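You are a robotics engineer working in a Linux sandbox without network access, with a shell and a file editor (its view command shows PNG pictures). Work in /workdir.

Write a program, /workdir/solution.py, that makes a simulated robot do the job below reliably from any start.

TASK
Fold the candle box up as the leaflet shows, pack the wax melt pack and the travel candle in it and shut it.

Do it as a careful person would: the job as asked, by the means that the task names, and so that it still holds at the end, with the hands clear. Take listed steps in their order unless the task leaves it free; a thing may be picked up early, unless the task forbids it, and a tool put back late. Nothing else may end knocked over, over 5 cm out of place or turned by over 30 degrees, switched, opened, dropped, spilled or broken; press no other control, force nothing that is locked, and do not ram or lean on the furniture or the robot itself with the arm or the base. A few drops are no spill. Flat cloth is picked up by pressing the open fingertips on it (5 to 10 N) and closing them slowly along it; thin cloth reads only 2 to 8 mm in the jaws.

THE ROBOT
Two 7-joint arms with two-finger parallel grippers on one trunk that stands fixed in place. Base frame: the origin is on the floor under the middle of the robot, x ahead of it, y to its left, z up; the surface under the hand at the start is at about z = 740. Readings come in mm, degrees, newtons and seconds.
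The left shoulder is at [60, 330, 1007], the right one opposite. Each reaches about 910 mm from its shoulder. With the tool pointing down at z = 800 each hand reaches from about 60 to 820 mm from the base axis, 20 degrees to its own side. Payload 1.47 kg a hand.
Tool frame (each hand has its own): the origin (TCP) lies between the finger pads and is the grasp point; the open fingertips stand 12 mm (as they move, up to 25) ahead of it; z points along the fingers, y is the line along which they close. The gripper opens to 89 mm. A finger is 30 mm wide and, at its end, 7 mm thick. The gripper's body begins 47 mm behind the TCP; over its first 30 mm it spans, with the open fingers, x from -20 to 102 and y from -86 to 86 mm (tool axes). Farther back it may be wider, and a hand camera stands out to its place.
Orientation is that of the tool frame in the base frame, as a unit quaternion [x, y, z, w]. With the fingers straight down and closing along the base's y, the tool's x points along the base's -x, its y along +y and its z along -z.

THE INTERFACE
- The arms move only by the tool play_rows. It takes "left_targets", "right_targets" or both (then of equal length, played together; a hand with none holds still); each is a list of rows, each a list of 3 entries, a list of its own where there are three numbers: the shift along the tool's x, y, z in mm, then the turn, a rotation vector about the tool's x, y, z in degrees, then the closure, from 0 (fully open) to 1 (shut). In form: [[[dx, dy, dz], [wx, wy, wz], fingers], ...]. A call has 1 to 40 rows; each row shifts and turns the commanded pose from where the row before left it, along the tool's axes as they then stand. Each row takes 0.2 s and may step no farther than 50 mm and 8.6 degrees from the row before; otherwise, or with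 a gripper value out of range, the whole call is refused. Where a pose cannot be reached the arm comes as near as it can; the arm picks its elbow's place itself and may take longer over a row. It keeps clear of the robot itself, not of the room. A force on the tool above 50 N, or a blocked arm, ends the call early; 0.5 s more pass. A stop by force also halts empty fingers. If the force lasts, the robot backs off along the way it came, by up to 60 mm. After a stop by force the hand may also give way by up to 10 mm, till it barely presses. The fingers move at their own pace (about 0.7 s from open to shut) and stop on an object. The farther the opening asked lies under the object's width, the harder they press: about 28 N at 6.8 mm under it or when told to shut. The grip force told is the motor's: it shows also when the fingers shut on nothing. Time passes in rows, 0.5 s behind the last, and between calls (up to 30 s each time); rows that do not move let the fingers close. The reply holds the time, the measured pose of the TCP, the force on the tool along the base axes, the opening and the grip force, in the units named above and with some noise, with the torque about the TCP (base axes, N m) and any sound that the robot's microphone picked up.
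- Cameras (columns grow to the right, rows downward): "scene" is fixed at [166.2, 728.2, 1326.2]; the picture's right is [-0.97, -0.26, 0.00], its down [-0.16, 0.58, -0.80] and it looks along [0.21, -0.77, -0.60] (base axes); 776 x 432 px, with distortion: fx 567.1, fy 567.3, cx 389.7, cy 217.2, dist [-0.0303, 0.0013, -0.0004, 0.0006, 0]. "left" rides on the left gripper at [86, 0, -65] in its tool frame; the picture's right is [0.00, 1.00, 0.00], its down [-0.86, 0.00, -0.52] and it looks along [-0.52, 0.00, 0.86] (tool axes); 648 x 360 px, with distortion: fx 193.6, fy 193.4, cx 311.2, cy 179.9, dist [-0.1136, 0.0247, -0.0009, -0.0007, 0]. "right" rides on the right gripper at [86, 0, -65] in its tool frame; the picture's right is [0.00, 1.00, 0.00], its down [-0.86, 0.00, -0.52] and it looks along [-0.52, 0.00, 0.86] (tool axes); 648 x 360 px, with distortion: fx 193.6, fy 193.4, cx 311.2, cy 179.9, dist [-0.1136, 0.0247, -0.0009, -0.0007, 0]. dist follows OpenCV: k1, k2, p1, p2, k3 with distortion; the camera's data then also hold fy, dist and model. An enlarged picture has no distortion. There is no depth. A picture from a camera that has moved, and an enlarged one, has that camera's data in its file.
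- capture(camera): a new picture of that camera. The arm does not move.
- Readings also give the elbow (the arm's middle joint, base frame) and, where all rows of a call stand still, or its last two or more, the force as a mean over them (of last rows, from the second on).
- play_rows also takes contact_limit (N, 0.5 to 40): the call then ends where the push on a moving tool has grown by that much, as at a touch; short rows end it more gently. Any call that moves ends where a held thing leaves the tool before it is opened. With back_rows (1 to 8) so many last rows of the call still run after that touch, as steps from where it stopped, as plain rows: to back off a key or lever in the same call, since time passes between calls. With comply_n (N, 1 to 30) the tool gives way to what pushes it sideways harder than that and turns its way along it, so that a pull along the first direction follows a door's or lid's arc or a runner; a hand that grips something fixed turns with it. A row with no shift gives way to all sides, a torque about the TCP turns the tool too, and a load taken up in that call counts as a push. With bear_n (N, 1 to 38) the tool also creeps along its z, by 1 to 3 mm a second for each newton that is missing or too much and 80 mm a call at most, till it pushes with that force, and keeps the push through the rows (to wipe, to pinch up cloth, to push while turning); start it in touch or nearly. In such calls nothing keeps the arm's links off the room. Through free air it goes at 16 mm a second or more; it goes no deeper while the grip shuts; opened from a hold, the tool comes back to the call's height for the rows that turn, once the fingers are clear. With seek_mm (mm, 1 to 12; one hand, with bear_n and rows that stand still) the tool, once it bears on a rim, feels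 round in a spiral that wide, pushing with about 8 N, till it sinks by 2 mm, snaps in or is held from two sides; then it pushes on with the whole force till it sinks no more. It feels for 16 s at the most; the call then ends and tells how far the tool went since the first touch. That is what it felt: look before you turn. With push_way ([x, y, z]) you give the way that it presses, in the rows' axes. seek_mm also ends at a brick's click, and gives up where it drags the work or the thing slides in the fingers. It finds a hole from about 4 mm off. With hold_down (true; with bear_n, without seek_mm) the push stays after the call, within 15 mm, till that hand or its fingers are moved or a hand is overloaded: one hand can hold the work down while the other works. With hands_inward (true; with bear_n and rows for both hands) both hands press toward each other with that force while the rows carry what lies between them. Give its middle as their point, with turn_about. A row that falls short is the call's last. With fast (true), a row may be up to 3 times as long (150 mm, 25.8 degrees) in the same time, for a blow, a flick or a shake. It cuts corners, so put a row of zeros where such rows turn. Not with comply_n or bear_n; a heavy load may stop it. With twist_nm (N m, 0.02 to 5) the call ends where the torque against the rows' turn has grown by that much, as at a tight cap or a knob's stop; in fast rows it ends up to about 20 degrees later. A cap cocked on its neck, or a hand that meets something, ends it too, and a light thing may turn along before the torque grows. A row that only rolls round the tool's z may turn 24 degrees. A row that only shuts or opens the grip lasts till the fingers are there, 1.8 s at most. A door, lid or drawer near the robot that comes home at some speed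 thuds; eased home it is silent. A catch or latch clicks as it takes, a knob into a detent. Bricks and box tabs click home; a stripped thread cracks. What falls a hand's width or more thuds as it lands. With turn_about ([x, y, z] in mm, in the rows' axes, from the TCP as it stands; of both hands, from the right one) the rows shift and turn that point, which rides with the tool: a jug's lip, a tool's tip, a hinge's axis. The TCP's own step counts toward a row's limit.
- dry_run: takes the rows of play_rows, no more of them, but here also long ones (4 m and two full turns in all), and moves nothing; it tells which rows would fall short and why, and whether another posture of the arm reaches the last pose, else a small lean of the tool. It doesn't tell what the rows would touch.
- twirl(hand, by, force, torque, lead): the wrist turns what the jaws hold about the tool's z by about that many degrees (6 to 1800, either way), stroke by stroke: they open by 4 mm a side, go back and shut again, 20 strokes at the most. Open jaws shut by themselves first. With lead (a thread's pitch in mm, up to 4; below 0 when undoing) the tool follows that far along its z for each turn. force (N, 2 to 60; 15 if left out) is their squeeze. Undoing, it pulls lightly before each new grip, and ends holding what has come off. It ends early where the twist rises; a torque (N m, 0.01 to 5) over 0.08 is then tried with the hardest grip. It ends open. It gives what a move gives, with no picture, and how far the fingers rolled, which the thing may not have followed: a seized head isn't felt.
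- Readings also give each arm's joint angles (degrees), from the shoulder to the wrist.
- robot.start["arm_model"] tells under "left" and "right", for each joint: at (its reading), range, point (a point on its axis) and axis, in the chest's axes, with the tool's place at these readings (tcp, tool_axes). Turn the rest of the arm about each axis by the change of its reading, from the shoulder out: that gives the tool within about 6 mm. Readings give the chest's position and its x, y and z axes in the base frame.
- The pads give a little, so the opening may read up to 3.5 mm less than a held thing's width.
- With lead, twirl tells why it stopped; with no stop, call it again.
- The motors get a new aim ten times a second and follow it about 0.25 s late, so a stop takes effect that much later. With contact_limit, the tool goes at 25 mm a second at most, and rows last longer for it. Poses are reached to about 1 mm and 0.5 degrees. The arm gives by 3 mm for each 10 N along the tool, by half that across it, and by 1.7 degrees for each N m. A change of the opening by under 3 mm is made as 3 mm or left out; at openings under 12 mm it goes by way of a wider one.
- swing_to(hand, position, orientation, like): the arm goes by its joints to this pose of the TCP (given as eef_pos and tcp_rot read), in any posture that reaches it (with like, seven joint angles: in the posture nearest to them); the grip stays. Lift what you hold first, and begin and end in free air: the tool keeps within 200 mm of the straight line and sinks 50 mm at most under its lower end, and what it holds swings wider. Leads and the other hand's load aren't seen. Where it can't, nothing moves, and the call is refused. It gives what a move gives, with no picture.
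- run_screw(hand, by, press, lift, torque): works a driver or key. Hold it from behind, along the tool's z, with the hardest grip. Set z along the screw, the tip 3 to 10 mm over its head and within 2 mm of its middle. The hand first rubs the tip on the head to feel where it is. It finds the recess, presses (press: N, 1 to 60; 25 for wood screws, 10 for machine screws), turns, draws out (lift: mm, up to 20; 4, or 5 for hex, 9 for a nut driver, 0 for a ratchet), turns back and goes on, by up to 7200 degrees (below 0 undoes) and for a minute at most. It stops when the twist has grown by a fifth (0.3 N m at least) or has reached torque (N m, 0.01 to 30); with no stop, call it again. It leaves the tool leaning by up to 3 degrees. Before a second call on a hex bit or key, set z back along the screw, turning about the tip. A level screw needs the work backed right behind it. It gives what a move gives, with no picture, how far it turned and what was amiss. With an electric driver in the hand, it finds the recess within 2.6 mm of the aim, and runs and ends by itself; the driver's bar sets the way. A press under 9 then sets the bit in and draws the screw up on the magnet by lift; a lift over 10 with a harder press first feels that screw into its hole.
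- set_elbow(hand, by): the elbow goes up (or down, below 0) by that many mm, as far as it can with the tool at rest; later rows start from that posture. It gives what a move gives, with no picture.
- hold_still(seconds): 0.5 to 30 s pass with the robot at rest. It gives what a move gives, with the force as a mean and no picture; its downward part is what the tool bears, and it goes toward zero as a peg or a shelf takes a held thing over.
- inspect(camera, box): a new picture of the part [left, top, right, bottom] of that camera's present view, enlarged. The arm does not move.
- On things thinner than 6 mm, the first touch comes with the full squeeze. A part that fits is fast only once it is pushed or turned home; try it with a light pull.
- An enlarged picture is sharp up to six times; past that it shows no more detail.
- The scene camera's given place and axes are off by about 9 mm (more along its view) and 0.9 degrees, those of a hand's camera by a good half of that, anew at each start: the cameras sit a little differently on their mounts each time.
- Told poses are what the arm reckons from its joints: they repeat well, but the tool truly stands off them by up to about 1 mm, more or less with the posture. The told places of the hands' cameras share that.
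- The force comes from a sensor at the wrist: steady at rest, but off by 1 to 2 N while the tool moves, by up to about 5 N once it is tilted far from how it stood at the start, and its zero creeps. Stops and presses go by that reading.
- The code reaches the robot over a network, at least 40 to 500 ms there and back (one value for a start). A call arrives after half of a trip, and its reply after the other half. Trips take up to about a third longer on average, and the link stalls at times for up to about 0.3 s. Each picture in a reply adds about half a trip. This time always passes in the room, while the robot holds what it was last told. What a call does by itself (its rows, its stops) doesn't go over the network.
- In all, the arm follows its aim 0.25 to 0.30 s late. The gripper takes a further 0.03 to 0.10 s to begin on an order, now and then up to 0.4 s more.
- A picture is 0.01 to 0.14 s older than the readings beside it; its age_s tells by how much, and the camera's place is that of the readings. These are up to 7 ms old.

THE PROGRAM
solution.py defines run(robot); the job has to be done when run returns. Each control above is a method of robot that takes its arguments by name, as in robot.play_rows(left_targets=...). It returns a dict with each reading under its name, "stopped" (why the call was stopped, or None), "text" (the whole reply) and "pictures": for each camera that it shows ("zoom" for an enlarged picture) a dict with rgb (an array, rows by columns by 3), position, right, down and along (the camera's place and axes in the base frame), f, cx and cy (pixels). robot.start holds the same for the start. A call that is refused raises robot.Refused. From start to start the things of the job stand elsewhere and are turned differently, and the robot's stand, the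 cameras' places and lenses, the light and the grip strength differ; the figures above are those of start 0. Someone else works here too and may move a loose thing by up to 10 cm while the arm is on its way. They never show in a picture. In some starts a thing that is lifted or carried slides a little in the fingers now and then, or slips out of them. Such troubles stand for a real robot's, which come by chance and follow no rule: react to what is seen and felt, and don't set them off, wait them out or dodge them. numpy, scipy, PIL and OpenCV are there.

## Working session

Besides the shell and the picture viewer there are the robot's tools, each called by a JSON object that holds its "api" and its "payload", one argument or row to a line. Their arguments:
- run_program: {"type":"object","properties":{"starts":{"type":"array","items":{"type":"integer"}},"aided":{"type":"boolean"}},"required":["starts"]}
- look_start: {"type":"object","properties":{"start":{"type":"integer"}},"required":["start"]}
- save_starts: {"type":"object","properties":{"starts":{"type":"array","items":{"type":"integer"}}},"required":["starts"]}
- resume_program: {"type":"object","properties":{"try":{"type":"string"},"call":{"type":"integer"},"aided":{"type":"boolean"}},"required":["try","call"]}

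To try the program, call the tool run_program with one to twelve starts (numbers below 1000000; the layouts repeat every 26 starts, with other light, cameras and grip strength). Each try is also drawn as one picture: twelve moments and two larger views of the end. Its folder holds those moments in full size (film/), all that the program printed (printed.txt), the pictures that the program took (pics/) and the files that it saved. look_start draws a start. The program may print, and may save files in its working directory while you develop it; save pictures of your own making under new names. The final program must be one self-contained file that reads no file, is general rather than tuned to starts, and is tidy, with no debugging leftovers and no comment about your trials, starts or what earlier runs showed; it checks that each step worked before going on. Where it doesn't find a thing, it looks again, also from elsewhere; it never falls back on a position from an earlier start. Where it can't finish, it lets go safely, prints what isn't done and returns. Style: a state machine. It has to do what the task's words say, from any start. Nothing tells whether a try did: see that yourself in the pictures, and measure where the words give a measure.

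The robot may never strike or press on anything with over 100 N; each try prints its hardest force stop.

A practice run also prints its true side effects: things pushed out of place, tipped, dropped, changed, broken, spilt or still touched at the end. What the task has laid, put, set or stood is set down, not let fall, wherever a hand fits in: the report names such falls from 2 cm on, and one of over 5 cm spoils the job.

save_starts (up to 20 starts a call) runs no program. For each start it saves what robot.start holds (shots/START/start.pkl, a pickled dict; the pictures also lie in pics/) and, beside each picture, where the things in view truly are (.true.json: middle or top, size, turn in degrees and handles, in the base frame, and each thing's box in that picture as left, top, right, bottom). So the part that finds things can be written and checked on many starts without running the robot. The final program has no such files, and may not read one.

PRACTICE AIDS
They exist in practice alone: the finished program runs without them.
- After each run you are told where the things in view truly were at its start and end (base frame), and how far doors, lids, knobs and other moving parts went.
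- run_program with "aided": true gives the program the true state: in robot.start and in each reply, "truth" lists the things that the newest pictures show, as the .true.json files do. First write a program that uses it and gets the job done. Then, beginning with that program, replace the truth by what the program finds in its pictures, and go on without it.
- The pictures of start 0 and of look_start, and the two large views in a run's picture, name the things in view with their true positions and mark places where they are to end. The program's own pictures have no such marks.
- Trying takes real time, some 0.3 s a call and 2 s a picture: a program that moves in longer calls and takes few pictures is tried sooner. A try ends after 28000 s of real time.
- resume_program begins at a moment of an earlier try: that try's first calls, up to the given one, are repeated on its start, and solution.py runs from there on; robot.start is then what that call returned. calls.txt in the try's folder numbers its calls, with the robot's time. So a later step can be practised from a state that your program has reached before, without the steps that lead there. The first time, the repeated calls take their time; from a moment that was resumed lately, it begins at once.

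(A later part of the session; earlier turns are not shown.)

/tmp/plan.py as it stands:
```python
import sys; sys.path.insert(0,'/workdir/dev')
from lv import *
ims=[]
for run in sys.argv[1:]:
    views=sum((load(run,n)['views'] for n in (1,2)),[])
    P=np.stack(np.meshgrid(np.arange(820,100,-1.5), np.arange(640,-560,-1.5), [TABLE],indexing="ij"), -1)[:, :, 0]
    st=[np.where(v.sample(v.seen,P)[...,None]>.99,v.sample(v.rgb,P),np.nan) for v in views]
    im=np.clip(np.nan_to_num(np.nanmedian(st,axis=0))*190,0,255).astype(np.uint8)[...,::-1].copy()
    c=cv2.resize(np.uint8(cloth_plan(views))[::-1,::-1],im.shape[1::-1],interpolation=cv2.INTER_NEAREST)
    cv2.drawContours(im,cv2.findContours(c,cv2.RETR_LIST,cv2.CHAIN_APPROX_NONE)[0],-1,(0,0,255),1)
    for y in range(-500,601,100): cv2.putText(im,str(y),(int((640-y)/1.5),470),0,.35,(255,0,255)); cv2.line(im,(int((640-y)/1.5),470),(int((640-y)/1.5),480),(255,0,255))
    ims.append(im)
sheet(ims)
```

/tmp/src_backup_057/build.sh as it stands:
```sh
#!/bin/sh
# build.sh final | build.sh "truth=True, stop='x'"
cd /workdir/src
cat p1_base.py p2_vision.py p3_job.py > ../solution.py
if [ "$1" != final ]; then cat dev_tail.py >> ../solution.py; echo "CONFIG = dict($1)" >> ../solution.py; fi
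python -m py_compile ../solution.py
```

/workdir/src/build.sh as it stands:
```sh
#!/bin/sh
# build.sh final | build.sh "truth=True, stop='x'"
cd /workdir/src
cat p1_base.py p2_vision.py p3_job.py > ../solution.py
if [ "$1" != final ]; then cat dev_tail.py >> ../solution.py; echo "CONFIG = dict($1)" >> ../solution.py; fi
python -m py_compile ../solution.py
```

```bash
cd /workdir; cat dev/plan.py; ls runs/076_start54/ runs/076_start77; for n in 80 106 56 82 77 103 129; do echo "-- $n"; grep -E '^ c |loc|#1[5-9]|#2[0-1]' runs/076_start$n/log.txt | cut -c1-130; done
```

```text
"plan.py RUN_startS:LOOK:cam ... : box-frame plan views of the lid end"
import sys,pickle,cv2,numpy as np
exec(open('/workdir/src/p1_base.py').read()+open('/workdir/src/p2_vision.py').read())
tiles=[]
for a in sys.argv[1:]:
    run,k,cam=a.split(':'); d=pickle.load(open(f'/workdir/runs/{run}/look_{int(k):03d}.pkl','rb'))
    s=[s for s in d['shots'] if s['camera']==cam][0]; p=s['picture']; b=d['true']; b['mirror']=-1 if cosd(b['yaw'])>0 else 1
    c=Camera(p)
    last=pickle.load(open(sorted(__import__('glob').glob(f'/workdir/runs/{run}/look_*.pkl'))[-1],'rb'))
    c.error,c.white=last['cams'][cam]
    v=View(c,p,[])
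    X_,Y_=np.meshgrid(np.arange(-130,130,.5),np.arange(330,110,-.5))
    P=vec(b['x'],b['y'],TABLE)+np.stack([X_,Y_,0*X_+3],-1)@box_axes(b).T
    im=v.sample(v.rgb.astype(np.float32),P)
    im=np.clip(im*(215/np.percentile(im,95)),0,255).astype(np.uint8)
    px=lambda x,y:(int((x+130)*2),int((330-y)*2))
    for q in (((-64.4,110),(-64.4,221)),((64.4,110),(64.4,221)),((-64.4,221),(64.4,221))): cv2.line(im,px(*q[0]),px(*q[1]),(0,0,255),1)
    for t in d['truth'].get('yellow t-shirt',{}).get('own_corners',[]):
        x,y,_=box_axes(b).T@(vec(*t)-vec(b['x'],b['y'],TABLE)); cv2.circle(im,px(x,y),4,(255,0,0),1)
    cv2.putText(im,a,(5,14),0,.45,(255,0,0),1); tiles.append(im)
while len(tiles)%3: tiles.append(0*tiles[0])
cv2.imwrite('/tmp/sheet.png',np.vstack([np.hstack(tiles[i:i+3]) for i in range(0,len(tiles),3)])[...,::-1])
runs/076_start54/:
calls.txt
film
film.png
log.txt
look_001.pkl
look_002.pkl
look_003.pkl
look_004.pkl
pics
printed.txt
solution.py
state_000.pkl
state_008.pkl
x_out_left.png
x_out_right.png
x_up_left.png
x_up_right.png

runs/076_start77:
calls.txt
film
film.png
log.txt
look_001.pkl
look_002.pkl
look_003.pkl
look_004.pkl
look_005.pkl
look_006.pkl
pics
printed.txt
solution.py
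state_000.pkl
state_008.pkl
-- 80
wall clock 23:59:38
 loc3 0.88 [0.7 1.2 0.2] 
 c start [-37.3 210.5 0 ] [-14 232 1] [-36 198 1] L [-37 211 120]
#15 t36 K 
#16 t39 K K[-0.3 -0.7 -2.6]@[-39 210 9] -shirt[391 334 764] box[0 -1 2 0 1] stopped in row 10 (left hand): the force on the tool c
#17 t42 K K[0.4 -1.1 -11.3]@[-38 211 9] w9.3 -shirt[386 331 763] tee[9 11 13 0] box[4 -5 3 4 1] 
#18 t44 K w8.7 tee[10 16 9 0] box[3 -6 1 3 0] 
 c pinched [-30 229 4] [-27 199 1] L [-36 210 18]
#19 t46 F w8.7 box[3 -6 1 3 0] 
#20 t48 Fbear F[-1.1 1.1 -8.2]@[78 166 4] w8.7 LW=2 box[3 -6 3 3 2] 
#21 t51 Fbear F[-6.8 6.8 -25.2]@[78 166 3] w8.7 FL=2 box[2 -5 2 3 1] 
 loc6 0.67
-- 106
wall clock 00:00:00
 loc3 0.86 [1.5 2 -0.2] 
 c start [-36.6 209.9 0 ] [-13 232 1] [-36 198 1] L [-37 210 120]
#15 t33 K box[-1 -2 1 0 0] 
#16 t36 K K[-0.1 -0.2 -3.3]@[-38 209 8] -shirt[391 334 764] box[-1 -2 2 0 1] stopped in row 10 (left hand): the force on the tool 
#17 t39 K K[-0.1 -0.7 -11.7]@[-38 210 8] w9.2 -shirt[386 332 763] tee[9 12 11 0] box[6 -4 3 3 1] 
#18 t41 K w8.7 box[6 -4 1 3 0] 
 c pinched [-28 229 4] [-25 200 1] L [-35 210 16]
#19 t43 F w8.7 box[6 -4 1 3 0] 
#20 t44 Fbear F[-1 2.2 -8.4]@[79 166 4] w8.7 box[6 -4 2 3 1] 
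#21 t47 Fbear F[-7.2 7 -24 ]@[78 166 3] w8.7 tee[9 17 10 0] box[4 -4 2 3 1] 
 loc6 0.55
-- 56
wall clock 23:59:39
 loc3 0.81 [0.2 -0.6 -0.2] 
 c start [34.6 232.9 0 ] [88 244 2] [58 218 1] L [36 232 119]
#15 t38 K K[-0.7 -0.2 -1.9]@[33 233 10] -shirt[439 433 764] stopped in row 10 (left hand): the force on the tool changed by as muc
#16 t42 K K[-2.2 -0.3 -6.9]@[36 233 9] w7.6 -shirt[443 432 764] tee[3 17 17 0] box[-1 -3 1 -4 0] 
#17 t44 K w6.9 box[-1 -4 2 -4 1] 
 c pinched [70 242 2] [43 215 1] L [37 232 19]
#18 t46 F F[-0.7 -0.1 -1.6]@[-79 166 6] w6.9 RS=2 box[-1 -4 4 -4 2] 
#19 t48 Fbear F[-2 1.6 -7.1]@[-80 166 5] w6.9 RW=3 FL=2 box[-1 -4 5 -4 3] 
#20 t51 Fbear F[-7.2 6.9 -24.3]@[-82 169 4] w6.9 RW=1 candle[627 175 754] box[-3 -1 2 -5 1] 
 loc6 0.22
-- 82
wall clock 23:59:39
 loc3 0.81 [-0.4 -0.6 0.4] 
 c start [38.6 235.3 0 ] [87 244 2] [57 218 1] L [39 235 120]
#16 t37 K F[-0 -1.4 -1 ]@[-77 122 110] 
#17 t40 K F[-0.1 -1.3 -1.1]@[-77 122 110] K[0.4 0.4 -4 ]@[38 235 10] -shirt[438 433 764] stopped in row 10 (left hand): the force 
#18 t43 K F[-0.2 -1.4 -1.1]@[-77 122 110] K[-2.2 0.7 -6.3]@[39 235 8] w7.6 tee[2 16 14 0] box[0 -1 1 -4 0] 
#19 t45 K F[-0.1 -1.4 -1 ]@[-77 122 110] w7.2 box[0 -1 2 -4 1] 
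 c pinched [70 243 2] [45 219 2] L [39 235 19]
#20 t46 F F[-0.1 -1.3 -1.9]@[-79 165 7] w7.2 RS=2 box[0 -1 3 -4 2] 
#21 t48 Fbear F[-1.1 -0.8 -7.2]@[-80 166 5] w7.2 RW=2 FL=2 box[-1 0 4 -4 2] 
 loc6 0.20
-- 77
wall clock 23:59:59
 loc3 0.90 [-0.2 1.2 0.1] 
 c start [-64.3 208.6 0 ] [-51 220 2] [-70 186 1] L [-64 208 120]
#15 t34 K 
#16 t37 K K[-0 0.1 -3.6]@[-66 208 13] -shirt[390 334 762] stopped in row 10 (left hand): the force on the tool changed by as much 
#17 t41 K K[0 -1.3 -8.9]@[-64 208 12] w8.7 -shirt[386 332 763] tee[5 2 2 0] box[5 -2 2 -1 1] 
#18 t43 K w8.1 box[4 -1 1 -1 0] 
 c pinched [-53 218 4] [-69 183 1] L [-63 209 21]
#19 t44 F w8.1 box[4 -1 1 -1 0] 
#20 t46 Fbear F[-1.1 1.3 -7.9]@[78 165 4] w8.1 LW=2 box[4 -1 4 -1 2] 
#21 t49 Fbear F[-7.2 5.9 -23.5]@[79 165 3] w8.1 box[4 -1 4 -1 2] 
 loc6 0.76
-- 103
wall clock 00:00:16
 loc3 0.82 [0.6 1.8 0.2] 
 c start [-65 207.8 0 ] [-52 219 2] [-71 185 1] L [-65 207 120]
#15 t42 K K[1.4 -1.4 -8.1]@[-66 208 12] w8.7 -shirt[386 332 763] tee[5 2 2 0] box[9 0 2 -3 0] 
#16 t44 K w8.4 box[11 0 3 -3 1] 
 c pinched [-53 218 8] [-67 182 2] L [-64 208 22]
#17 t46 F w8.4 rq[50 24 18 128 45 14 4] box[11 0 2 -3 1] 
#18 t48 Fbear F[-2.4 1.5 -7.2]@[78 166 4] w8.4 rq[49 25 18 128 45 14 3] LW=3 LS=2 box[11 0 6 -3 4] 
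#19 t50 Fbear F[-8.1 8 -23.7]@[78 166 3] w8.4 rq[49 26 19 128 46 13 2] box[11 0 6 -3 3] 
 loc6 0.52
-- 129
wall clock 23:59:40
 loc3 0.94 [-0.7 0.3 0.2] 
 c start [-66.7 206.9 0 ] [-51 221 2] [-70 186 1] L [-66 207 120]
#15 t32 K K[-0.4 0.9 1.2]@[-67 207 45] 
#16 t34 K K[-0.5 1.2 -1.8]@[-68 206 11] -shirt[390 334 763] stopped in row 10 (left hand): the force on the tool changed by as muc
#17 t37 K K[-0.9 0.1 -7.3]@[-67 207 10] w9.7 -shirt[386 331 763] box[10 3 3 -3 1] 
#18 t39 K K[-0.3 0.8 1.8]@[-66 207 20] w9.2 tee[4 5 2 0] box[11 3 1 -3 1] 
 c pinched [-53 221 7] [-68 185 1] L [-66 207 20]
#19 t40 F F[-0.1 -1.4 -0.5]@[79 165 7] K[-0.1 0.8 1.9]@[-66 207 20] w9.2 LID=2 box[12 3 2 -3 1] 
#20 t42 Fbear F[-2.9 1.9 -8.9]@[79 165 4] K[-0.1 0.7 2.2]@[-66 207 20] w9.2 LW=3 LS=2 box[13 4 6 -4 3] 
#21 t45 Fbear F[-7.6 6 -23.5]@[79 166 3] K[0.2 0.2 2.4]@[-65 207 20] w9.2 box[12 4 5 -4 3] 
 loc6 0.72
```

```bash
cd /workdir; python dev/plan.py 076_start54:3:left 076_start56:3:left 076_start77:3:left 076_start54:2:left 076_start56:2:left 076_start77:2:left
```

```text
(no output)
```

View /tmp/sheet.png

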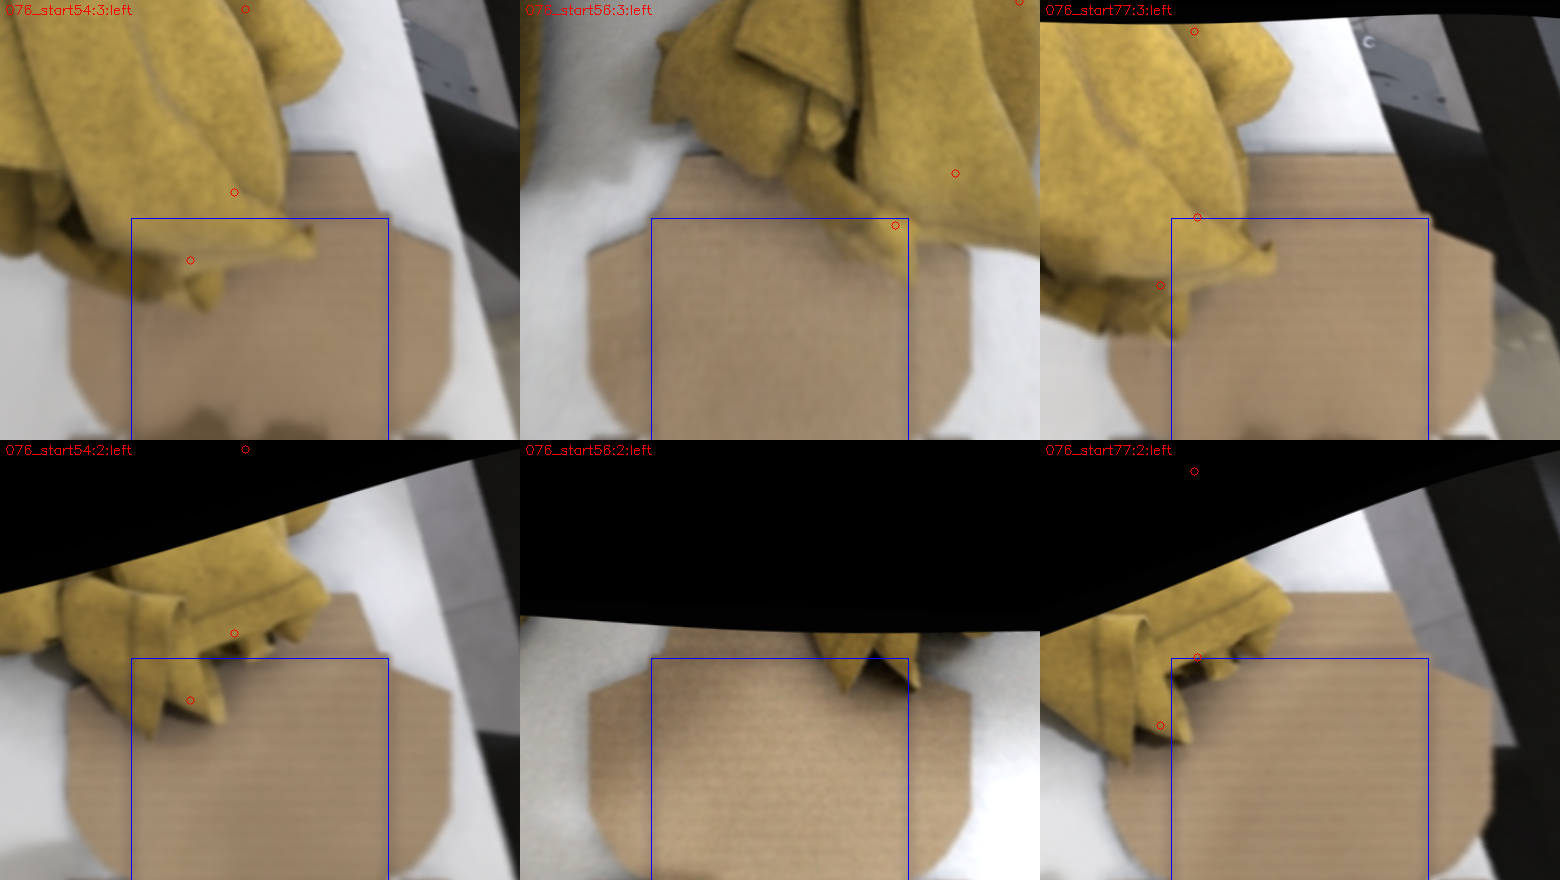

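```bash
cd /workdir; ls -d runs/067* runs/068* runs/070* runs/071* | tr '\n' ' '; echo; cat dev/exp_draw.py | sed -n '9,60p'; for d in runs/071_start*; do echo "--- $d"; sed -n '/START/,/^end/p' $d/log.txt | grep -E '^ c|START' | cut -c1-90 | awk 'NR<3 || NR%3==0' | head -12; done
```

```text
runs/067_start103 runs/067_start106 runs/067_start108 runs/067_start129 runs/067_start132 runs/067_start134 runs/067_start155 runs/067_start54 runs/067_start56 runs/067_start77 runs/067_start80 runs/067_start82 runs/068_start28 runs/068_start29 runs/068_start30 runs/068_start31 runs/068_start41 runs/068_start51 runs/070_start103 runs/070_start54 runs/070_start56 runs/070_start77 runs/070_start80 runs/070_start82 runs/071_start103 runs/071_start54 runs/071_start56 runs/071_start77 runs/071_start78 runs/071_start80 runs/071_start82 runs/071_start86 
        keep = s.box; s.box = b
        s.log('    c', tag, *[s.to_box(vec(*c)).round().astype(int) for c in t['own_corners'][1:3]], 'K', s.tip(s.left).round().astype(int), 'F', s.tip(s.right).round().astype(int)); s.box = keep
def draw(s):
    if isinstance(s, Rehearsal): return Job.free_blank(s)
    n = start_number(s); v = (n // 26 - 2) % 4; s.log('START', n, 'variant', v); t0 = time.time()
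    left, right = s.hands; end = s.end_of(left); wall, caught = partial(s.near_wall, -end), s.to_box(s.snag)
    def over_cloth(height, width): return s.way(caught + height * UP, tool(90 * end, 12, 90 * end), width)
    s.approach({left: over_cloth(120, 60), right: wall(100, 30)})
    s.locate(); caught = s.to_box(s.snag)
    s.move(right, *(wall(z, 30) for z in (100, 70, 45, 30, 10))); s.pinch(right, right.aim)
    s.move(left, over_cloth(45, 60)); s.move(left, over_cloth(5, 60), contact_limit=6, step=4)
    height = s.tip(left)[2]
    s.move(left, *(over_cloth(height - sink, width) for sink, width in enumerate(np.linspace(48, 0, 4))))
    s.move(left, over_cloth(height + 6, 0), step=2); s.fresh = {}; corners(s, 'pinched')
    line = s.along(*unit(caught - (FLOOR_X, 0, 0))); gone = most = 0; pressed = False
    while gone < 190 and time.time() - t0 < 2000:
        f = right.force @ line; most = max(most, f)
        if f > 36 or left.width < .8: break
        if v == 1 and f > 6 and gone > 55 and not pressed:
            pressed = True; s.bear(left, 22, -UP, stay=True); corners(s, 'pressed')
        step = 20 if f < 3 else 11; gone += step
        s.move(right, right.shifted(-step * line), step=8); corners(s, gone)
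    s.log('MOST', most)
    s.play({left: [left.shifted(width=50)] * 2, right: [right.shifted(width=30)] * 2}); s.rise(100, left, right); corners(s, 'end')
    return 'done'
_free = Dev.free_blank
Dev.free_blank = lambda s: draw(s) if s.layout in (2, 4, 25) else _free(s)
--- runs/071_start103
START 103 variant 1
 c pinched [-50 220 10] [-69 187 10] K [-71 225 23] F [71 8 11]
 c 20 [-50 220 13] [-69 187 10] K [-77 237 22] F [71 8 13]
 c 62 [-90 257 7] [-66 186 8] K [-108 273 22] F [71 8 11]
 c 104 [-117 294 6] [-70 188 1] K [-133 310 23] F [71 9 10]
 c 164 [-149 343 6] [-69 187 1] K [-165 359 23] F [71 8 11]
START 103 variant 1
 c 22 [-135 379 2] [-62 203 1] K [-66 210 15] F [72 12 19]
--- runs/071_start54
START 54 variant 0
 c pinched [-28 227 4] [-41 201 1] K [-42 219 20] F [70 11 12]
 c 20 [-31 237 5] [-40 207 1] K [-46 238 20] F [70 10 11]
 c 71 [-45 274 6] [-39 210 1] K [-73 277 20] F [70 10 12]
 c 104 [-62 291 5] [-49 210 3] K [-90 291 20] F [70 11 16]
 c 137 [-74 333 7] [-56 221 1] K [-99 341 20] F [70 8 12]
 c 197 [-101 387 5] [-56 221 1] K [-126 395 20] F [69 8 12]
--- runs/071_start56
START 56 variant 0
 c pinched [65 238 1] [62 218 1] K [50 238 14] F [71 9 11]
 c 20 [65 249 1] [68 217 1] K [48 250 13] F [71 9 14]
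 c 53 [58 265 1] [63 216 3] K [41 265 12] F [71 9 18]
 c 86 [57 274 1] [64 214 6] K [40 275 12] F [71 -2 20]
 c 119 [61 273 1] [67 213 6] K [43 275 12] F [72 -35 21]
 c 152 [66 277 1] [66 213 9] K [49 280 12] F [71 -68 19]
 c 185 [66 276 1] [67 214 8] K [50 281 12] F [68 -104 17]
--- runs/071_start77
START 77 variant 0
 c pinched [-50 221 12] [-70 188 9] K [-89 208 22] F [71 8 12]
 c 20 [-47 221 13] [-67 188 9] K [-97 225 23] F [71 6 12]
 c 62 [-49 221 14] [-65 187 5] K [-118 257 22] F [71 7 14]
 c 95 [-49 222 9] [-67 185 1] K [-133 288 23] F [71 7 14]
 c 128 [-51 222 13] [-67 185 4] K [-136 310 22] F [72 7 18]
 c 179 [-148 295 35] [-66 186 1] K [-191 353 24] F [71 6 14]
--- runs/071_start78
--- runs/071_start80
START 80 variant 1
 c pinched [-23 226 5] [-34 206 3] K [-40 216 21] F [72 10 11]
 c 20 [-31 236 7] [-35 208 1] K [-50 234 20] F [72 10 11]
 c 80 [-47 278 2] [-35 215 4] K [-78 277 20] F [72 9 13]
 c 102 [-53 292 5] [-36 217 0] K [-87 289 8] F [72 9 16]
 c 135 [-59 303 5] [-36 219 3] K [-90 296 9] F [73 1 23]
 c 168 [-62 306 5] [-39 218 1] K [-93 299 9] F [78 -29 23]
 c end [-35 261 4] [-40 221 1] K [-85 255 67] F [120 -116 76]
--- runs/071_start82
START 82 variant 1
 c pinched [67 234 1] [58 215 1] K [50 239 13] F [71 13 12]
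 c 20 [61 247 2] [59 216 1] K [43 251 13] F [71 13 13]
 c 53 [60 264 1] [61 215 4] K [41 269 12] F [71 13 17]
 c 75 [58 274 1] [61 216 5] K [37 279 7] F [72 10 20]
 c 108 [59 272 1] [61 215 5] K [40 277 7] F [72 -24 21]
 c 141 [62 273 1] [62 215 5] K [43 278 7] F [72 -56 20]
 c 174 [66 277 1] [63 217 5] K [48 283 7] F [70 -89 18]
 c end [103 250 2] [66 219 3] K [76 261 70] F [65 -164 75]
--- runs/071_start86
```

```bash
cd /workdir
sed -n '420,760p' src/p3_job.py
```

```text
            edge = (vec(side * FLOOR_X, y, HALF) + SIDE * across
                    + HALF * (sind(angle) * outward - cosd(angle) * UP))
            if angle < 90 - slant:
                return self.pad_way(edge - ramp * min(bite, (edge[2] - lowest) / cosd(slant)), axes, width, outward)
            return self.pad_way(edge - bite * across, axes, width, outward)
        spot = (-side * 32, y - end * 10)
        self.approach({hand: beside(100), holder: self.way((*spot, 100), holding, 0)})
        self.locate(**{name: 8})
        self.hold(holder, spot, holding, 30)
        self.move(hand, beside(55), beside(20), beside(10), beside(lowest))
        self.move(hand, *map(under, np.linspace(12, 133, 28)), step=5)
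        self.wait(9)
        self.move(hand, *map(under, np.linspace(133, 62, 10)))
        self.move(hand, hand.shifted(self.along(*25 * ramp)))
        self.rise(110, hand, holder)
        self.box[name] = 77.0
        self.locate(**{name: 12})
        self.require(self.box[name] > 65, f"the {name} side stands at only {self.box[name]:.0f} degrees")

    # -- leaflet, step 3: the ears

    def fold_front_ears(self):
        self.fold_ears("front", -1, self.front, self.rear)
        return "fold_back_ears"

    def fold_back_ears(self):
        self.fold_ears("back", 1, self.rear, self.front)
        return "fold_front_wall"

    def fold_ears(self, name, end, hand, holder):
        """Pinches each ear from above and turns it about its hinge."""
        holding, spot = tool(-90 * end, 10, -90 * end), (0, -end * 128)

        def ear(side, angle, width, height=20, out=0):
            across = cosd(angle) * end * Y - sind(angle) * side * X
            point = vec(side * (FLOOR_X + out), end * EAR_Y, height) + 32 * across
            return self.way(point, frame(-UP, side * across), width)
        self.approach({holder: self.way((*spot, 110), holding, 0), hand: ear(1, 0, 30, 110)})
        self.locate()
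        self.hold(holder, spot, holding, 18)
        for wall, side in (("near", 1), ("far", -1)):
            if self.box[f"{wall} {name} ear"] > 45:
                continue
            self.move(hand, *(ear(side, 0, 30, height, 6) for height in (90, 55, 40, 28, 20)))
            self.pinch(hand, ear(side, 0, 0))
            self.move(hand, *(ear(side, angle, 0) for angle in np.linspace(0, 142, 20)[1:]))
            self.wait(5)
            self.check_pinch(hand)
            self.box[f"{wall} {name} ear"] = 83.0
            self.move(hand, *(ear(side, angle, 0) for angle in np.linspace(142, 80, 9)[1:]),
                      *[ear(side, 80, 24)] * 3, ear(side, 80, 24, 90))
        self.rise(110, holder)

    # -- leaflet, steps 4 and 5: the front wall, rolled in over the ears

    def fold_front_wall(self):
        """Raises the front flap with a finger, rolls it over the ears and presses its tabs home."""
        front, rear = self.front, self.rear
        gripping, x = tool(90, 18, 90), -33

        def wall(lift, width, out=0):
            return self.way((FLOOR_X + out, 12, 9.6 + lift), gripping, width)

        def finger(x, y, z, lean, side, back=0.0):
            return self.way((x, y, z), tool(180, lean, -90), 0, (0, side, tip_depth(0) - back))

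        def heading(angle):
            return vec(-cosd(angle), sind(angle))

        def raising(angle, shift):
            point = (vec(shift - FLOOR_Y, HALF) + 87.3 * heading(angle) + HALF * heading(angle - 90)
                     - 15 * heading(max(angle, 60)))
            return finger(np.interp(angle, (45, 85), (20, x)), *point, np.interp(angle, (60, 90), (30, 15)), 13, 8.5)

        def rolling(angle, radius, *tool_point):
            point = (vec(-63, 40.3) + WALL_TOP * heading(min(angle, 140)) + radius * heading(angle)
                     + HALF * heading(angle - 90))
            return finger(x, *point, *tool_point)
        self.approach({front: finger(20, -170, 90, 30, 6.5), rear: wall(100, 30, 5)})
        self.locate()
        self.move(rear, wall(100, 30, 5), wall(45, 30, 5), wall(28, 30, 5), wall(14, 30, 4), wall(0, 30, 4))
        self.pinch(rear, wall(0, 0))
        self.box["near"] = 88.0
        self.locate()
        grip = rear.aim

        def lifted(height):
            return grip._replace(position=grip.position + height * UP)
        if self.box["front"] < 30:
            self.move(rear, lifted(58), step=15)
            self.check_pinch(rear)
            self.move(front, finger(20, -170, 30, 30, 6.5))
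            self.move(front, raising(22, -28), raising(22, -7), step=8)
            self.play({rear: [lifted(height) for height in (40, 20, 0)],
                       front: [raising(22, shift) for shift in (-6, -3, 1)]}, step=8)
        self.move(rear, lifted(-7))
        if self.box["inner"] < 40:
            self.move(front, *(raising(angle, 1) for angle in np.linspace(22, 90, 18)))
            self.move(front, *(rolling(angle, 27, np.interp(angle, (110, 170), (15, 0)), 6.5)
                               for angle in range(110, 181, 10)), step=3)
        else:
            self.move(front, finger(x, -66, 90, 0, -6.5), finger(x, -66, 60, 0, -6.5))
            self.move(front, finger(x, -66, 38, 0, -6.5), finger(x, -38, 38, 0, -6.5), step=2.5)
        self.move(front, rolling(184, 22, 0, -6.5),
                  *(rolling(angle, radius, 0, -6.5) for angle, radius in ((195, 24), (210, 27), (225, 31), (233, 35))),
                  step=2.5)
        self.move(front, *(rolling(angle, radius, 0, -13, 8.5)
                           for angle, radius in ((245, 25), (258, 25), (270, 25), (282, 26))), step=2)
        self.move(front, *[finger(x, -50, 4.5, 0, 0)] * 3, step=3)
        self.bear(front, 13, self.along(0, -1, 0))
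        self.stand_on(front, 32, (0, -4))
        self.move(rear, *[rear.shifted(width=26)] * 3, rear.shifted(75 * UP, 26))
        self.box.update(WALL_LOCKED, top=60, inner=118)
        self.box["x"], self.box["y"] = self.to_base((0, self.tip(front)[1] + 44, 0))[:2]
        pressing = tool(130, 30, 40)
        self.approach({rear: self.way((65, -30, 110), pressing, 0)})
        self.locate()
        self.move(rear, *(self.way((50, FRONT_MIDDLE - 3, z), pressing, 0) for z in (85, 65, 52)))
        for force in (20, 32, 38):
            heard = self.bear(rear, force, -UP)["text"]
            if "click" in heard or self.tip(rear)[2] < 38:
                break
        self.move(rear, rear.shifted(50 * UP), step=12)
        self.move(front, front.shifted(self.along(0, 12, 18)), step=4)
        self.rise(130, front, rear)
        return "check_front_wall"

    def check_front_wall(self):
        """Looks whether the front wall stays up by itself."""
        self.approach({self.rear: self.way((0, 130, 170), tool(90), OPEN),
                       self.front: self.way((20, -100, 130), tool(180), OPEN)})
        self.locate(WALL_LOCKED, WALL_CURLED, WALL_RAISED, WALL_FLAT, front=5)
        return "crease_lid" if self.box["front"] > 80 else "fold_front_wall"

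    # -- leaflet, steps 6 and 7: the back wall, the wings and the flap

    def crease_lid(self):
        """Tips the box forward by its front wall, so that the other hand can pinch the lid's parts."""
        front, rear = self.front, self.rear
        foot, rest = (0, -65, 0), 50

        def tipped(way, tilt):
            return self.pivoted(way, foot, X, tilt)

        def wall(width, tilt=0, lift=0):
            return tipped(self.way((20, FRONT_MIDDLE, 16 + lift), tool(180), width), tilt)

        def wing(side, width, tilt, back, fold=0, away=0, lead=0):
            hinge, along, normal = lid_frame(back)
            across = cosd(fold) * side * X + sind(fold) * normal
            slant = 10 if side < 0 else 2
            shaft = cosd(slant) * along + sind(slant) * across
            point = hinge + side * LID_X * X + 80 * along + 22 * across + away * shaft + lead * (normal + along / 3)
            return tipped(self.way(point, frame(-shaft, -side * across), width), tilt)

        def flap(width, tilt, back, fold=0, away=0):
            hinge, along, normal = lid_frame(back)
            shaft = cosd(fold) * along + sind(fold) * normal
            return tipped(self.way(hinge + LID * along + (8 + away) * shaft, frame(-shaft, -X), width), tilt)

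        def together(*stations):
            moments = np.vstack([np.linspace(a, b, 7)[1:] for a, b in zip(stations, stations[1:])])
            self.play({front: [wall(0, tilt) for tilt in moments[:, 0]],
                       rear: [wing(-1, 0, tilt, back, fold, 0, lead) for tilt, back, fold, lead in moments]})

        def take(way_at):
            """Pinches a panel, coming from beyond its edge; way_at takes the opening and the distance."""
            self.move(rear, way_at(60, 10), step=20)
            self.move(rear, *[way_at(0, 0)] * 3)
            self.check_pinch(rear)
        self.approach({rear: self.way((0, 260, 240), tool(90), 60)})
        self.approach({front: wall(34, 0, 110)})
        self.locate(**{key: 12 for key in ("back", "near wing", "far wing", "flap") if self.box[key] > 3})
        self.move(front, *(wall(34, 0, lift) for lift in (60, 36, 24, 12, 0)))
        self.pinch(front, front.aim, 9.4)
        self.box.update(self.work_place(440, 130, 95))
        back, fold = self.box["back"], self.box["far wing"]
        tilt = 45 - back / 2
        self.move(front, *divide(front.aim, wall(0), 6), *(wall(0, angle) for angle in np.linspace(0, tilt, 10)))
        self.check_pinch(front, 9.4)
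        self.approach({rear: wing(-1, 60, tilt, back, fold, 90)})
        take(lambda width, away: wing(-1, width, tilt, back, fold, away))
        self.box["back"] = 46.0
        together((tilt, back, fold, 0), (25, max(back, 20), fold, 5), (5, 55, fold, 7), (5, 92, fold, 7))
        self.wait(5)
        together((5, 92, fold, 7), (20, rest, fold, 0))
        for side, name in ((-1, "far wing"), (1, "near wing")):
            fold = self.box[name]
            if side > 0:
                self.approach({rear: wing(side, 60, 20, rest, fold, 90)})
                take(lambda width, away: wing(1, width, 20, rest, fold, away))
            self.box[name] = 51.0
            self.move(rear, *(wing(side, 0, 20, rest, angle) for angle in np.linspace(fold, 96, 15)[1:]))
            self.check_pinch(rear)
            self.move(rear, *(wing(side, 0, 20, rest, angle) for angle in np.linspace(96, 51, 8)[1:]),
                      *[wing(side, 30, 20, rest, 51)] * 3, wing(side, 30, 20, rest, 51, 90))
        fold = self.box["flap"]
        self.move(rear, flap(60, 20, rest, fold, 55))
        take(lambda width, away: flap(width, 20, rest, fold, away))
        tilts = np.linspace(20, 0, 6)[1:]
        self.play({front: [wall(0, tilt) for tilt in tilts],
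                   rear: [flap(0, tilt, rest, max(fold, 20 - tilt)) for tilt in tilts]})
        self.move(front, *[wall(34)] * 3, wall(34, 0, 60), self.way((20, -220, 150), tool(180), 34))
        self.box["flap"] = 54.0
        self.move(rear, *(flap(0, 0, *pair) for pair in np.linspace((rest, max(fold, 20)), (22, 100), 14)))
        self.wait(2)
        self.check_pinch(rear)
        self.move(rear, *(flap(0, 0, *pair) for pair in np.linspace((22, 100), (rest, 54), 9)),
                  *[flap(40, 0, rest, 54)] * 3, flap(40, 0, rest, 54, 70))
        self.rise(260, rear)
        self.locate(back=10, lid=8)
        self.require(self.box["back"] > 30, "the back wall's fold did not take")
        return "make_room" if self.in_the_way() else self.packing_step()

    # -- packing

    def packing_step(self):
        return ("pack_wax", "pack_candle", "tuck_wings")[len(self.packed)]

    def grasp_of(self, item):
        """Where in the box frame an item was last seen, and where the camera of the hand that takes it points."""
        place = self.places[item.name]
        across = self.box["mirror"] * (place["yaw"] - self.box["yaw"]) + 90
        camera = item.camera + (across - item.camera + 90) % 180 - 90 if item is WAX else item.camera
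        return self.to_box(vec(place["x"], place["y"], TABLE))[:2], camera

    def free_place(self):
        """The nearest place at which the box leaves room to take the next item, or else to shut it."""
        if not self.unpacked():
            return self.work_place(min(480, self.edge + 255), 130, 0)
        item, (right, left) = self.unpacked()[0], self.cloths
        if item.name not in self.places or np.abs(self.grasp_of(item)[0]).max() < FLOOR_X + 20:
            return self.box
        spot, camera = self.grasp_of(item)
        gripper = np.array([gripper_balls(*self.way((*spot, z), tool(camera), 80)[:2]) for z in (8, 35, 60)])
        card = np.vstack([point for solid in box_solids(self.box) for point in np.linspace(solid[1:], solid[:-1], 4)])
        shifts = [vec(x, y, 0) for x, y in product((0, -20, -40), range(-80, 81, 20)) if x == y == 0 or (
            self.box["x"] + x > self.edge + 90 and right + 180 < self.box["y"] + y < left - 150)]
        x, y, _ = min(shifts, key=lambda shift: np.linalg.norm(shift) / 100 + crowding(
            gripper, np.c_[card + shift, np.full(len(card), 5)]))
        return {"x": self.box["x"] + x, "y": self.box["y"] + y}

    def in_the_way(self):
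        place = self.free_place()
        return np.hypot(place["x"] - self.box["x"], place["y"] - self.box["y"]) > 19

    def aside(self, hand):
        """Where a hand waits, out of the other's way and with the box in view."""
        return self.way((0, -220, 180) if hand is self.front else (0, 260, 220), tool(180), OPEN)

    def make_room(self):
        """Slides the box by its front wall."""
        front = self.front

        def wall(width, height):
            return self.way((34, FRONT_MIDDLE, height), tool(180), width)
        self.approach({self.rear: self.aside(self.rear)})
        self.approach({front: wall(28, 125)})
        self.locate()
        self.move(front, *(wall(28, height) for height in (76, 52, 40, 28, 20)))
        self.pinch(front, front.aim, 9.4)
        self.box.update(self.free_place())
        self.move(front, wall(0, 20), step=10)
        self.move(front, *[wall(28, 20)] * 3, wall(28, 110))
        return self.packing_step()

    def pack_wax(self):
        return self.pack(WAX)

    def pack_candle(self):
        return self.pack(CANDLE)

    def seek(self, item, *hands):
        """Looks for an item near where it was; if need be all over, from higher up and with both cameras."""
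        last = self.places.get(item.name)
        near = last is None or np.hypot(PLAN[..., 0] - last["x"], PLAN[..., 1] - last["y"]) < 140
        for region in (self.region & near, self.region, self.region):
            place = find_item(item, self.look(*hands), region)
            if place:
                self.places[item.name] = place
                return
            self.step_back()
            hands = self.hands
        raise Failed(f"the {item.name} was not found")

    def pack(self, item):
        """Carries an item, low over the table and round the raised lid, to its slot."""
        firm, slack, low, carry = item.width - 4, item.width + 6, 8, 56

        def at(spot, height, camera, width):
            return self.way((*spot, height), tool(camera), width, (0, 0, tip_depth(item.width)))

        def check_hold(trouble):
            self.require(abs(hand.width - item.width) < 2.5, f"the {item.name} {trouble}")
        if item.name not in self.places:
            self.seek(item)
        spot, camera = self.grasp_of(item)
        hand = self.rear if spot[1] > 0 else self.front
        self.approach({self.other(hand): self.aside(self.other(hand))})
        self.approach({hand: at(spot, 185, camera, 80)})
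        self.locate()
        for height in (90, 45, 42):
            self.seek(item, hand)
            if self.in_the_way():
                self.rise(185, hand)
                return "make_room"
            before, (spot, camera) = spot, self.grasp_of(item)
            self.require(height == 90 or np.linalg.norm(spot - before) < 15, f"the {item.name} has moved")
            outside = np.abs(spot).max() > FLOOR_X
            wide = 80 if outside else item.width + 12
            self.move(hand, at(spot, height, camera, wide))
        self.move(hand, at(spot, low, camera, wide), contact_limit=8, step=5)
        self.require(self.tip(hand)[2] < 20, f"a finger landed on the {item.name}")
        self.move(hand, *[at(spot, low, camera, firm)] * 4)
        self.move(hand, at(spot, carry, camera, firm), step=13)
        check_hold("is not in the fingers")
        start = hand.aim
        self.locate()
        route = [at(item.slot, carry, item.camera, firm)]
        if spot[1] > 50:
            route[:0] = [at((min(spot[0], -165), spot[1]), carry, camera, firm),
                         *(at(point, carry, item.camera, firm) for point in ((-155, 50), (-110, item.slot[1])))]
        self.move(hand, *route)
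        check_hold("slipped out")
        self.move(hand, at(item.slot, low - 2, item.camera, firm), contact_limit=3, step=4)
        if self.tip(hand)[2] > 22:
            self.move(hand, *route[::-1], start)
            self.require(False, f"the {item.name} did not reach the box's floor")
        self.move(hand, *[hand.shifted(width=slack)] * 3)
        self.move(hand, at(item.slot, 70, item.camera, slack), step=20)
        self.move(hand, at(item.slot, 120, item.camera, OPEN))
        self.check_packed(item, hand)
        self.rise(200, hand)
        self.packed.append(item.name)
        return "make_room" if self.in_the_way() else self.packing_step()

    def check_packed(self, item, hand):
        place = find_item(item, self.look(hand), self.region, TABLE + 2 * HALF)
        self.require(place, f"the {item.name} is not to be seen in the box")
        self.places[item.name] = place
        reach = np.abs([self.to_box(corner) for corner in placed(item.shape, place)]).max(axis=0)
```

```bash
cd /workdir; sed -n '760,940p' src/p3_job.py; sh src/build.sh final; awk 'length>120{print FILENAME": "FNR": "length}' solution.py; wc solution.py
```

```text
        reach = np.abs([self.to_box(corner) for corner in placed(item.shape, place)]).max(axis=0)
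        self.require(reach[0] < FLOOR_X + 4 and reach[1] < FLOOR_Y + 4, f"the {item.name} is not in the box")

    # -- leaflet, step 8: shutting

    def on_lid(self, back, lid, squeeze, lean, gap=-1.0, along=86):
        """The rear hand with one finger on the lid's back and the other beside the far wing."""
        point = lid_point(back, lid, 15 + squeeze, along, -HALF - gap)
        return self.pad_way(point, turn(X, -lean) @ tool(90, 15, 180), 80, X, -PAD_HALF_WIDTH)

    def tuck_wings(self):
        """Swings the lid over and holds both wings in while they enter between the sides."""
        front, rear = self.front, self.rear
        holding = turn(X, 35) @ tool(180)

        def at_wing(opening, x, inward=18, along=76):
            return self.way(lid_point(90, 90 - opening, x, along, inward), turn(X, 15) @ tool(180, 25, 0), 0,
                            (PAD_HALF_WIDTH, 0, tip_depth(0)))

        def behind(y, z):
            way = self.on_lid(self.box["back"], self.box["lid"], -19, 50, 25, 92)
            return way._replace(position=way.position + self.along(0, y, z))
        self.approach({rear: self.way((0, 270, 230), tool(90), 80)})
        self.approach({front: self.way((45, -58, 130), holding, 0), rear: behind(70, 90)})
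        self.locate(back=8, lid=8)
        self.hold(front, (45, -57), holding, 10, 46)
        sprung, upright, over = (self.box["back"], self.box["lid"], 50), (92, self.box["lid"], 44), (92, 40, 44)
        self.move(rear, behind(70, 20), behind(0, 0))
        self.move(rear, self.on_lid(*sprung[:2], -19, 50, 0, 92), step=8)
        self.move(rear, *(self.on_lid(back, lid, -19, lean, 0, 92)
                          for back, lid, lean in (*np.linspace(sprung, upright, 14), *np.linspace(upright, over, 7))))
        self.wait(6)
        self.move(rear, self.on_lid(92, 38, -19, 44), step=2)
        self.move(front, self.way((60, -80, 65), holding, 0), self.way((125, -80, 80), holding, 0))
        self.rise(90, front)
        self.move(front, at_wing(52, 100), at_wing(52, 94), at_wing(52, 83))
        self.play({rear: [self.on_lid(92, 38, squeeze, 44) for squeeze in (-12, -6, 0, 0)],
                   front: [at_wing(52, 62.5 - squeeze) for squeeze in (-12, -6, 0, 0)]}, step=3)
        openings = np.linspace(46, 26, 9)
        self.play({rear: [self.on_lid(91, 89 - opening, 0, min(44, opening + 2)) for opening in openings],
                   front: [at_wing(opening, 62.5) for opening in openings]}, step=4)
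        self.play({rear: [self.on_lid(91, 63, -15, 28)], front: [at_wing(26, 80)]}, step=4)
        self.move(front, at_wing(26, 92), at_wing(26, 92, -70, 130))
        self.move(rear, self.on_lid(91, 63, -18, 28), *[self.on_lid(91, 69, -18, 22)] * 3, step=4)
        self.wait(6)
        self.move(rear, rear.shifted(self.along(-6, 4, 12)), step=3)
        self.move(rear, rear.shifted(self.along(-10, 30, 50)))
        return "check_lid"

    def check_lid(self):
        """Looks along the front wall and from behind how far the box is shut, and names the step that is due."""
        self.approach({self.front: self.way((35, -58, 130), tool(180), OPEN),
                       self.rear: self.way((-70, 130, 190), tool(135), OPEN)})
        self.locate(SPRUNG_OPEN, WINGS_IN, FLAP_OUTSIDE, FLAP_IN, back=8, lid=8, flap=5)
        swing = self.box["back"] + self.box["lid"]
        if self.box["near wing"] < 80:
            return "make_room" if self.in_the_way() else "tuck_wings"
        if swing < 163:
            return "tuck_flap"
        if self.flap_hangs_out():
            return "raise_lid"
        return "done" if self.lid_pressed and 173 < swing < 203 else "press_lid"

    def flap_hangs_out(self):
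        """Looks from above whether there is card just before the front wall."""
        view, = self.look(self.front)
        strip = np.array([[self.to_base((x, -71, 40)) for x in range(-35, 36, 5)]])
        return view.sample(view.card, strip).mean() > 0.5

    def at_back(self, y, z=36):
        """The rear hand with a fingertip's edge behind the box."""
        return self.way((0, y, z), tool(90, 30, 90), 0, FINGER_EDGE)

    def raise_lid(self):
        """Lifts the lid by its flap, so that the flap can swing over the front wall."""
        front, rear = self.front, self.rear

        def under_flap(y, z):
            return self.way((0, y, z), tool(180, 40, -90), 0, (0, PAD_THICKNESS, tip_depth(0)))
        self.approach({front: under_flap(-110, 120), rear: self.at_back(120, 130)})
        self.locate()
        self.play({rear: [self.at_back(110, 110), self.at_back(85)],
                   front: [under_flap(-105, 90), under_flap(-95, 24)]})
        self.play({rear: [self.at_back(65)], front: [under_flap(-68, 24)]}, step=5)
        self.move(front, under_flap(-68, 49), step=3)
        self.play({rear: [self.at_back(85)], front: [under_flap(-95, 49)]}, step=8)
        self.rise(130, front, rear)
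        return "check_lid"

    def tuck_flap(self):
        """Folds the flap in with a fingertip on its face, which then takes it down behind the front wall."""
        front, rear = self.front, self.rear
        _, ahead, level = lid_point(self.box["back"], self.box["lid"], 0, LID, 0)

        def at_flap(y, z):
            return self.way((0, y, z), tool(-90, 5, 90), 0, FINGER_EDGE)
        self.approach({front: at_flap(-100, 150), rear: self.at_back(120, 130)})
        self.locate()
        self.play({rear: [self.at_back(110, 110), self.at_back(85)],
                   front: [at_flap(-100, 130), at_flap(-88, level - 9)]})
        self.move(rear, self.at_back(61), step=4)
        self.move(front, at_flap(ahead - 22, level - 9), step=5)
        self.play({front: [at_flap(ahead + y, level - z) for y, z in ((-14, 12), (-8, 14), (-2, 15), (-2, 15))],
                   rear: [self.at_back(y) for y in (59, 55, 50, 50)]}, step=2)
        self.bear(rear, 11, self.along(0, -1, 0), 1.6, stay=True)
        self.move(front, at_flap(ahead - 2, 60), step=1.5)
        self.require(self.push(front)[2] > -12, "the flap has landed on the front wall")
        self.move(front, *[at_flap(ahead - 2, 42)] * 2, step=1.5)
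        flap, back = (self.tip(hand, FINGER_EDGE[0])[1] for hand in (front, rear))
        self.play({front: [at_flap(flap - 4, 44), at_flap(flap - 14, 48)],
                   rear: [self.at_back(back + 12), self.at_back(back + 25)]}, step=4)
        self.rise(130, front, rear)
        self.box["x"], self.box["y"] = self.to_base((0, back - 65, 0))[:2]
        return "check_lid"

    def press_lid(self):
        """Presses the front wall's top flat, then the lid till it lies level with the walls."""
        def at(y, height):
            return self.way((0, y, height), tool(-90), 0)
        self.approach({self.front: at(-33, 100)})
        self.locate()
        self.move(self.front, at(-70, 65), at(-70, 50))
        self.bear(self.front, 30, -UP, stay=True)
        self.wait(6)
        self.rise(90, self.front)
        self.move(self.front, at(-33, 90), at(-33, 65))
        self.move(self.front, at(-33, 39.5), step=3)
        self.wait(8)
        self.move(self.front, at(-33, 50), step=3)
        self.rise(140, self.front)
        self.lid_pressed = True
        return "check_lid"


class Rehearsal(Job):
    """Goes through a state without the robot, to learn the waypoints that follow each approach."""

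    def __init__(self, job):
        vars(self).update(copy.deepcopy(vars(job), {id(job.robot): None, id(job.cameras): None}))

    def plan(self, state):
        self.script = []
        getattr(self, state)()
        return self.script

    def play(self, paths, approaching=(), **options):
        for ways in zip(*paths.values()):
            for hand, way in zip(paths, ways):
                hand.aim = way
                self.readings[hand.name + "_eef_pos"] = way.position
                self.readings[hand.name + "_tcp_rot"] = Rotation.from_matrix(way.axes).as_quat()
            self.script.append(Moment({hand.name: hand.aim for hand in self.hands}, approaching))
        return {"text": "", "stopped": "contact_limit" in options}

    def approach(self, hovers):
        self.play({hand: [hover] for hand, hover in hovers.items()}, [hand.name for hand in hovers])

    def feel(self, hand, way_at, depth, *_):
        return depth

    def seek(self, item, *hands):
        self.places.setdefault(item.name, {"x": self.edge + 320, "y": self.box["y"], "z": TABLE, "yaw": 0.0})

    def tip(self, hand, x=0.0):
        return self.to_box(hand.aim.position + hand.aim.axes @ (x, 0, tip_depth(0)))

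    def skip(self, *_, **__):
        return []

    wait = require = look = locate = check_packed = flap_hangs_out = skip


def run(robot):
    Job(robot).run()
 1831 10516 90446 solution.py
```

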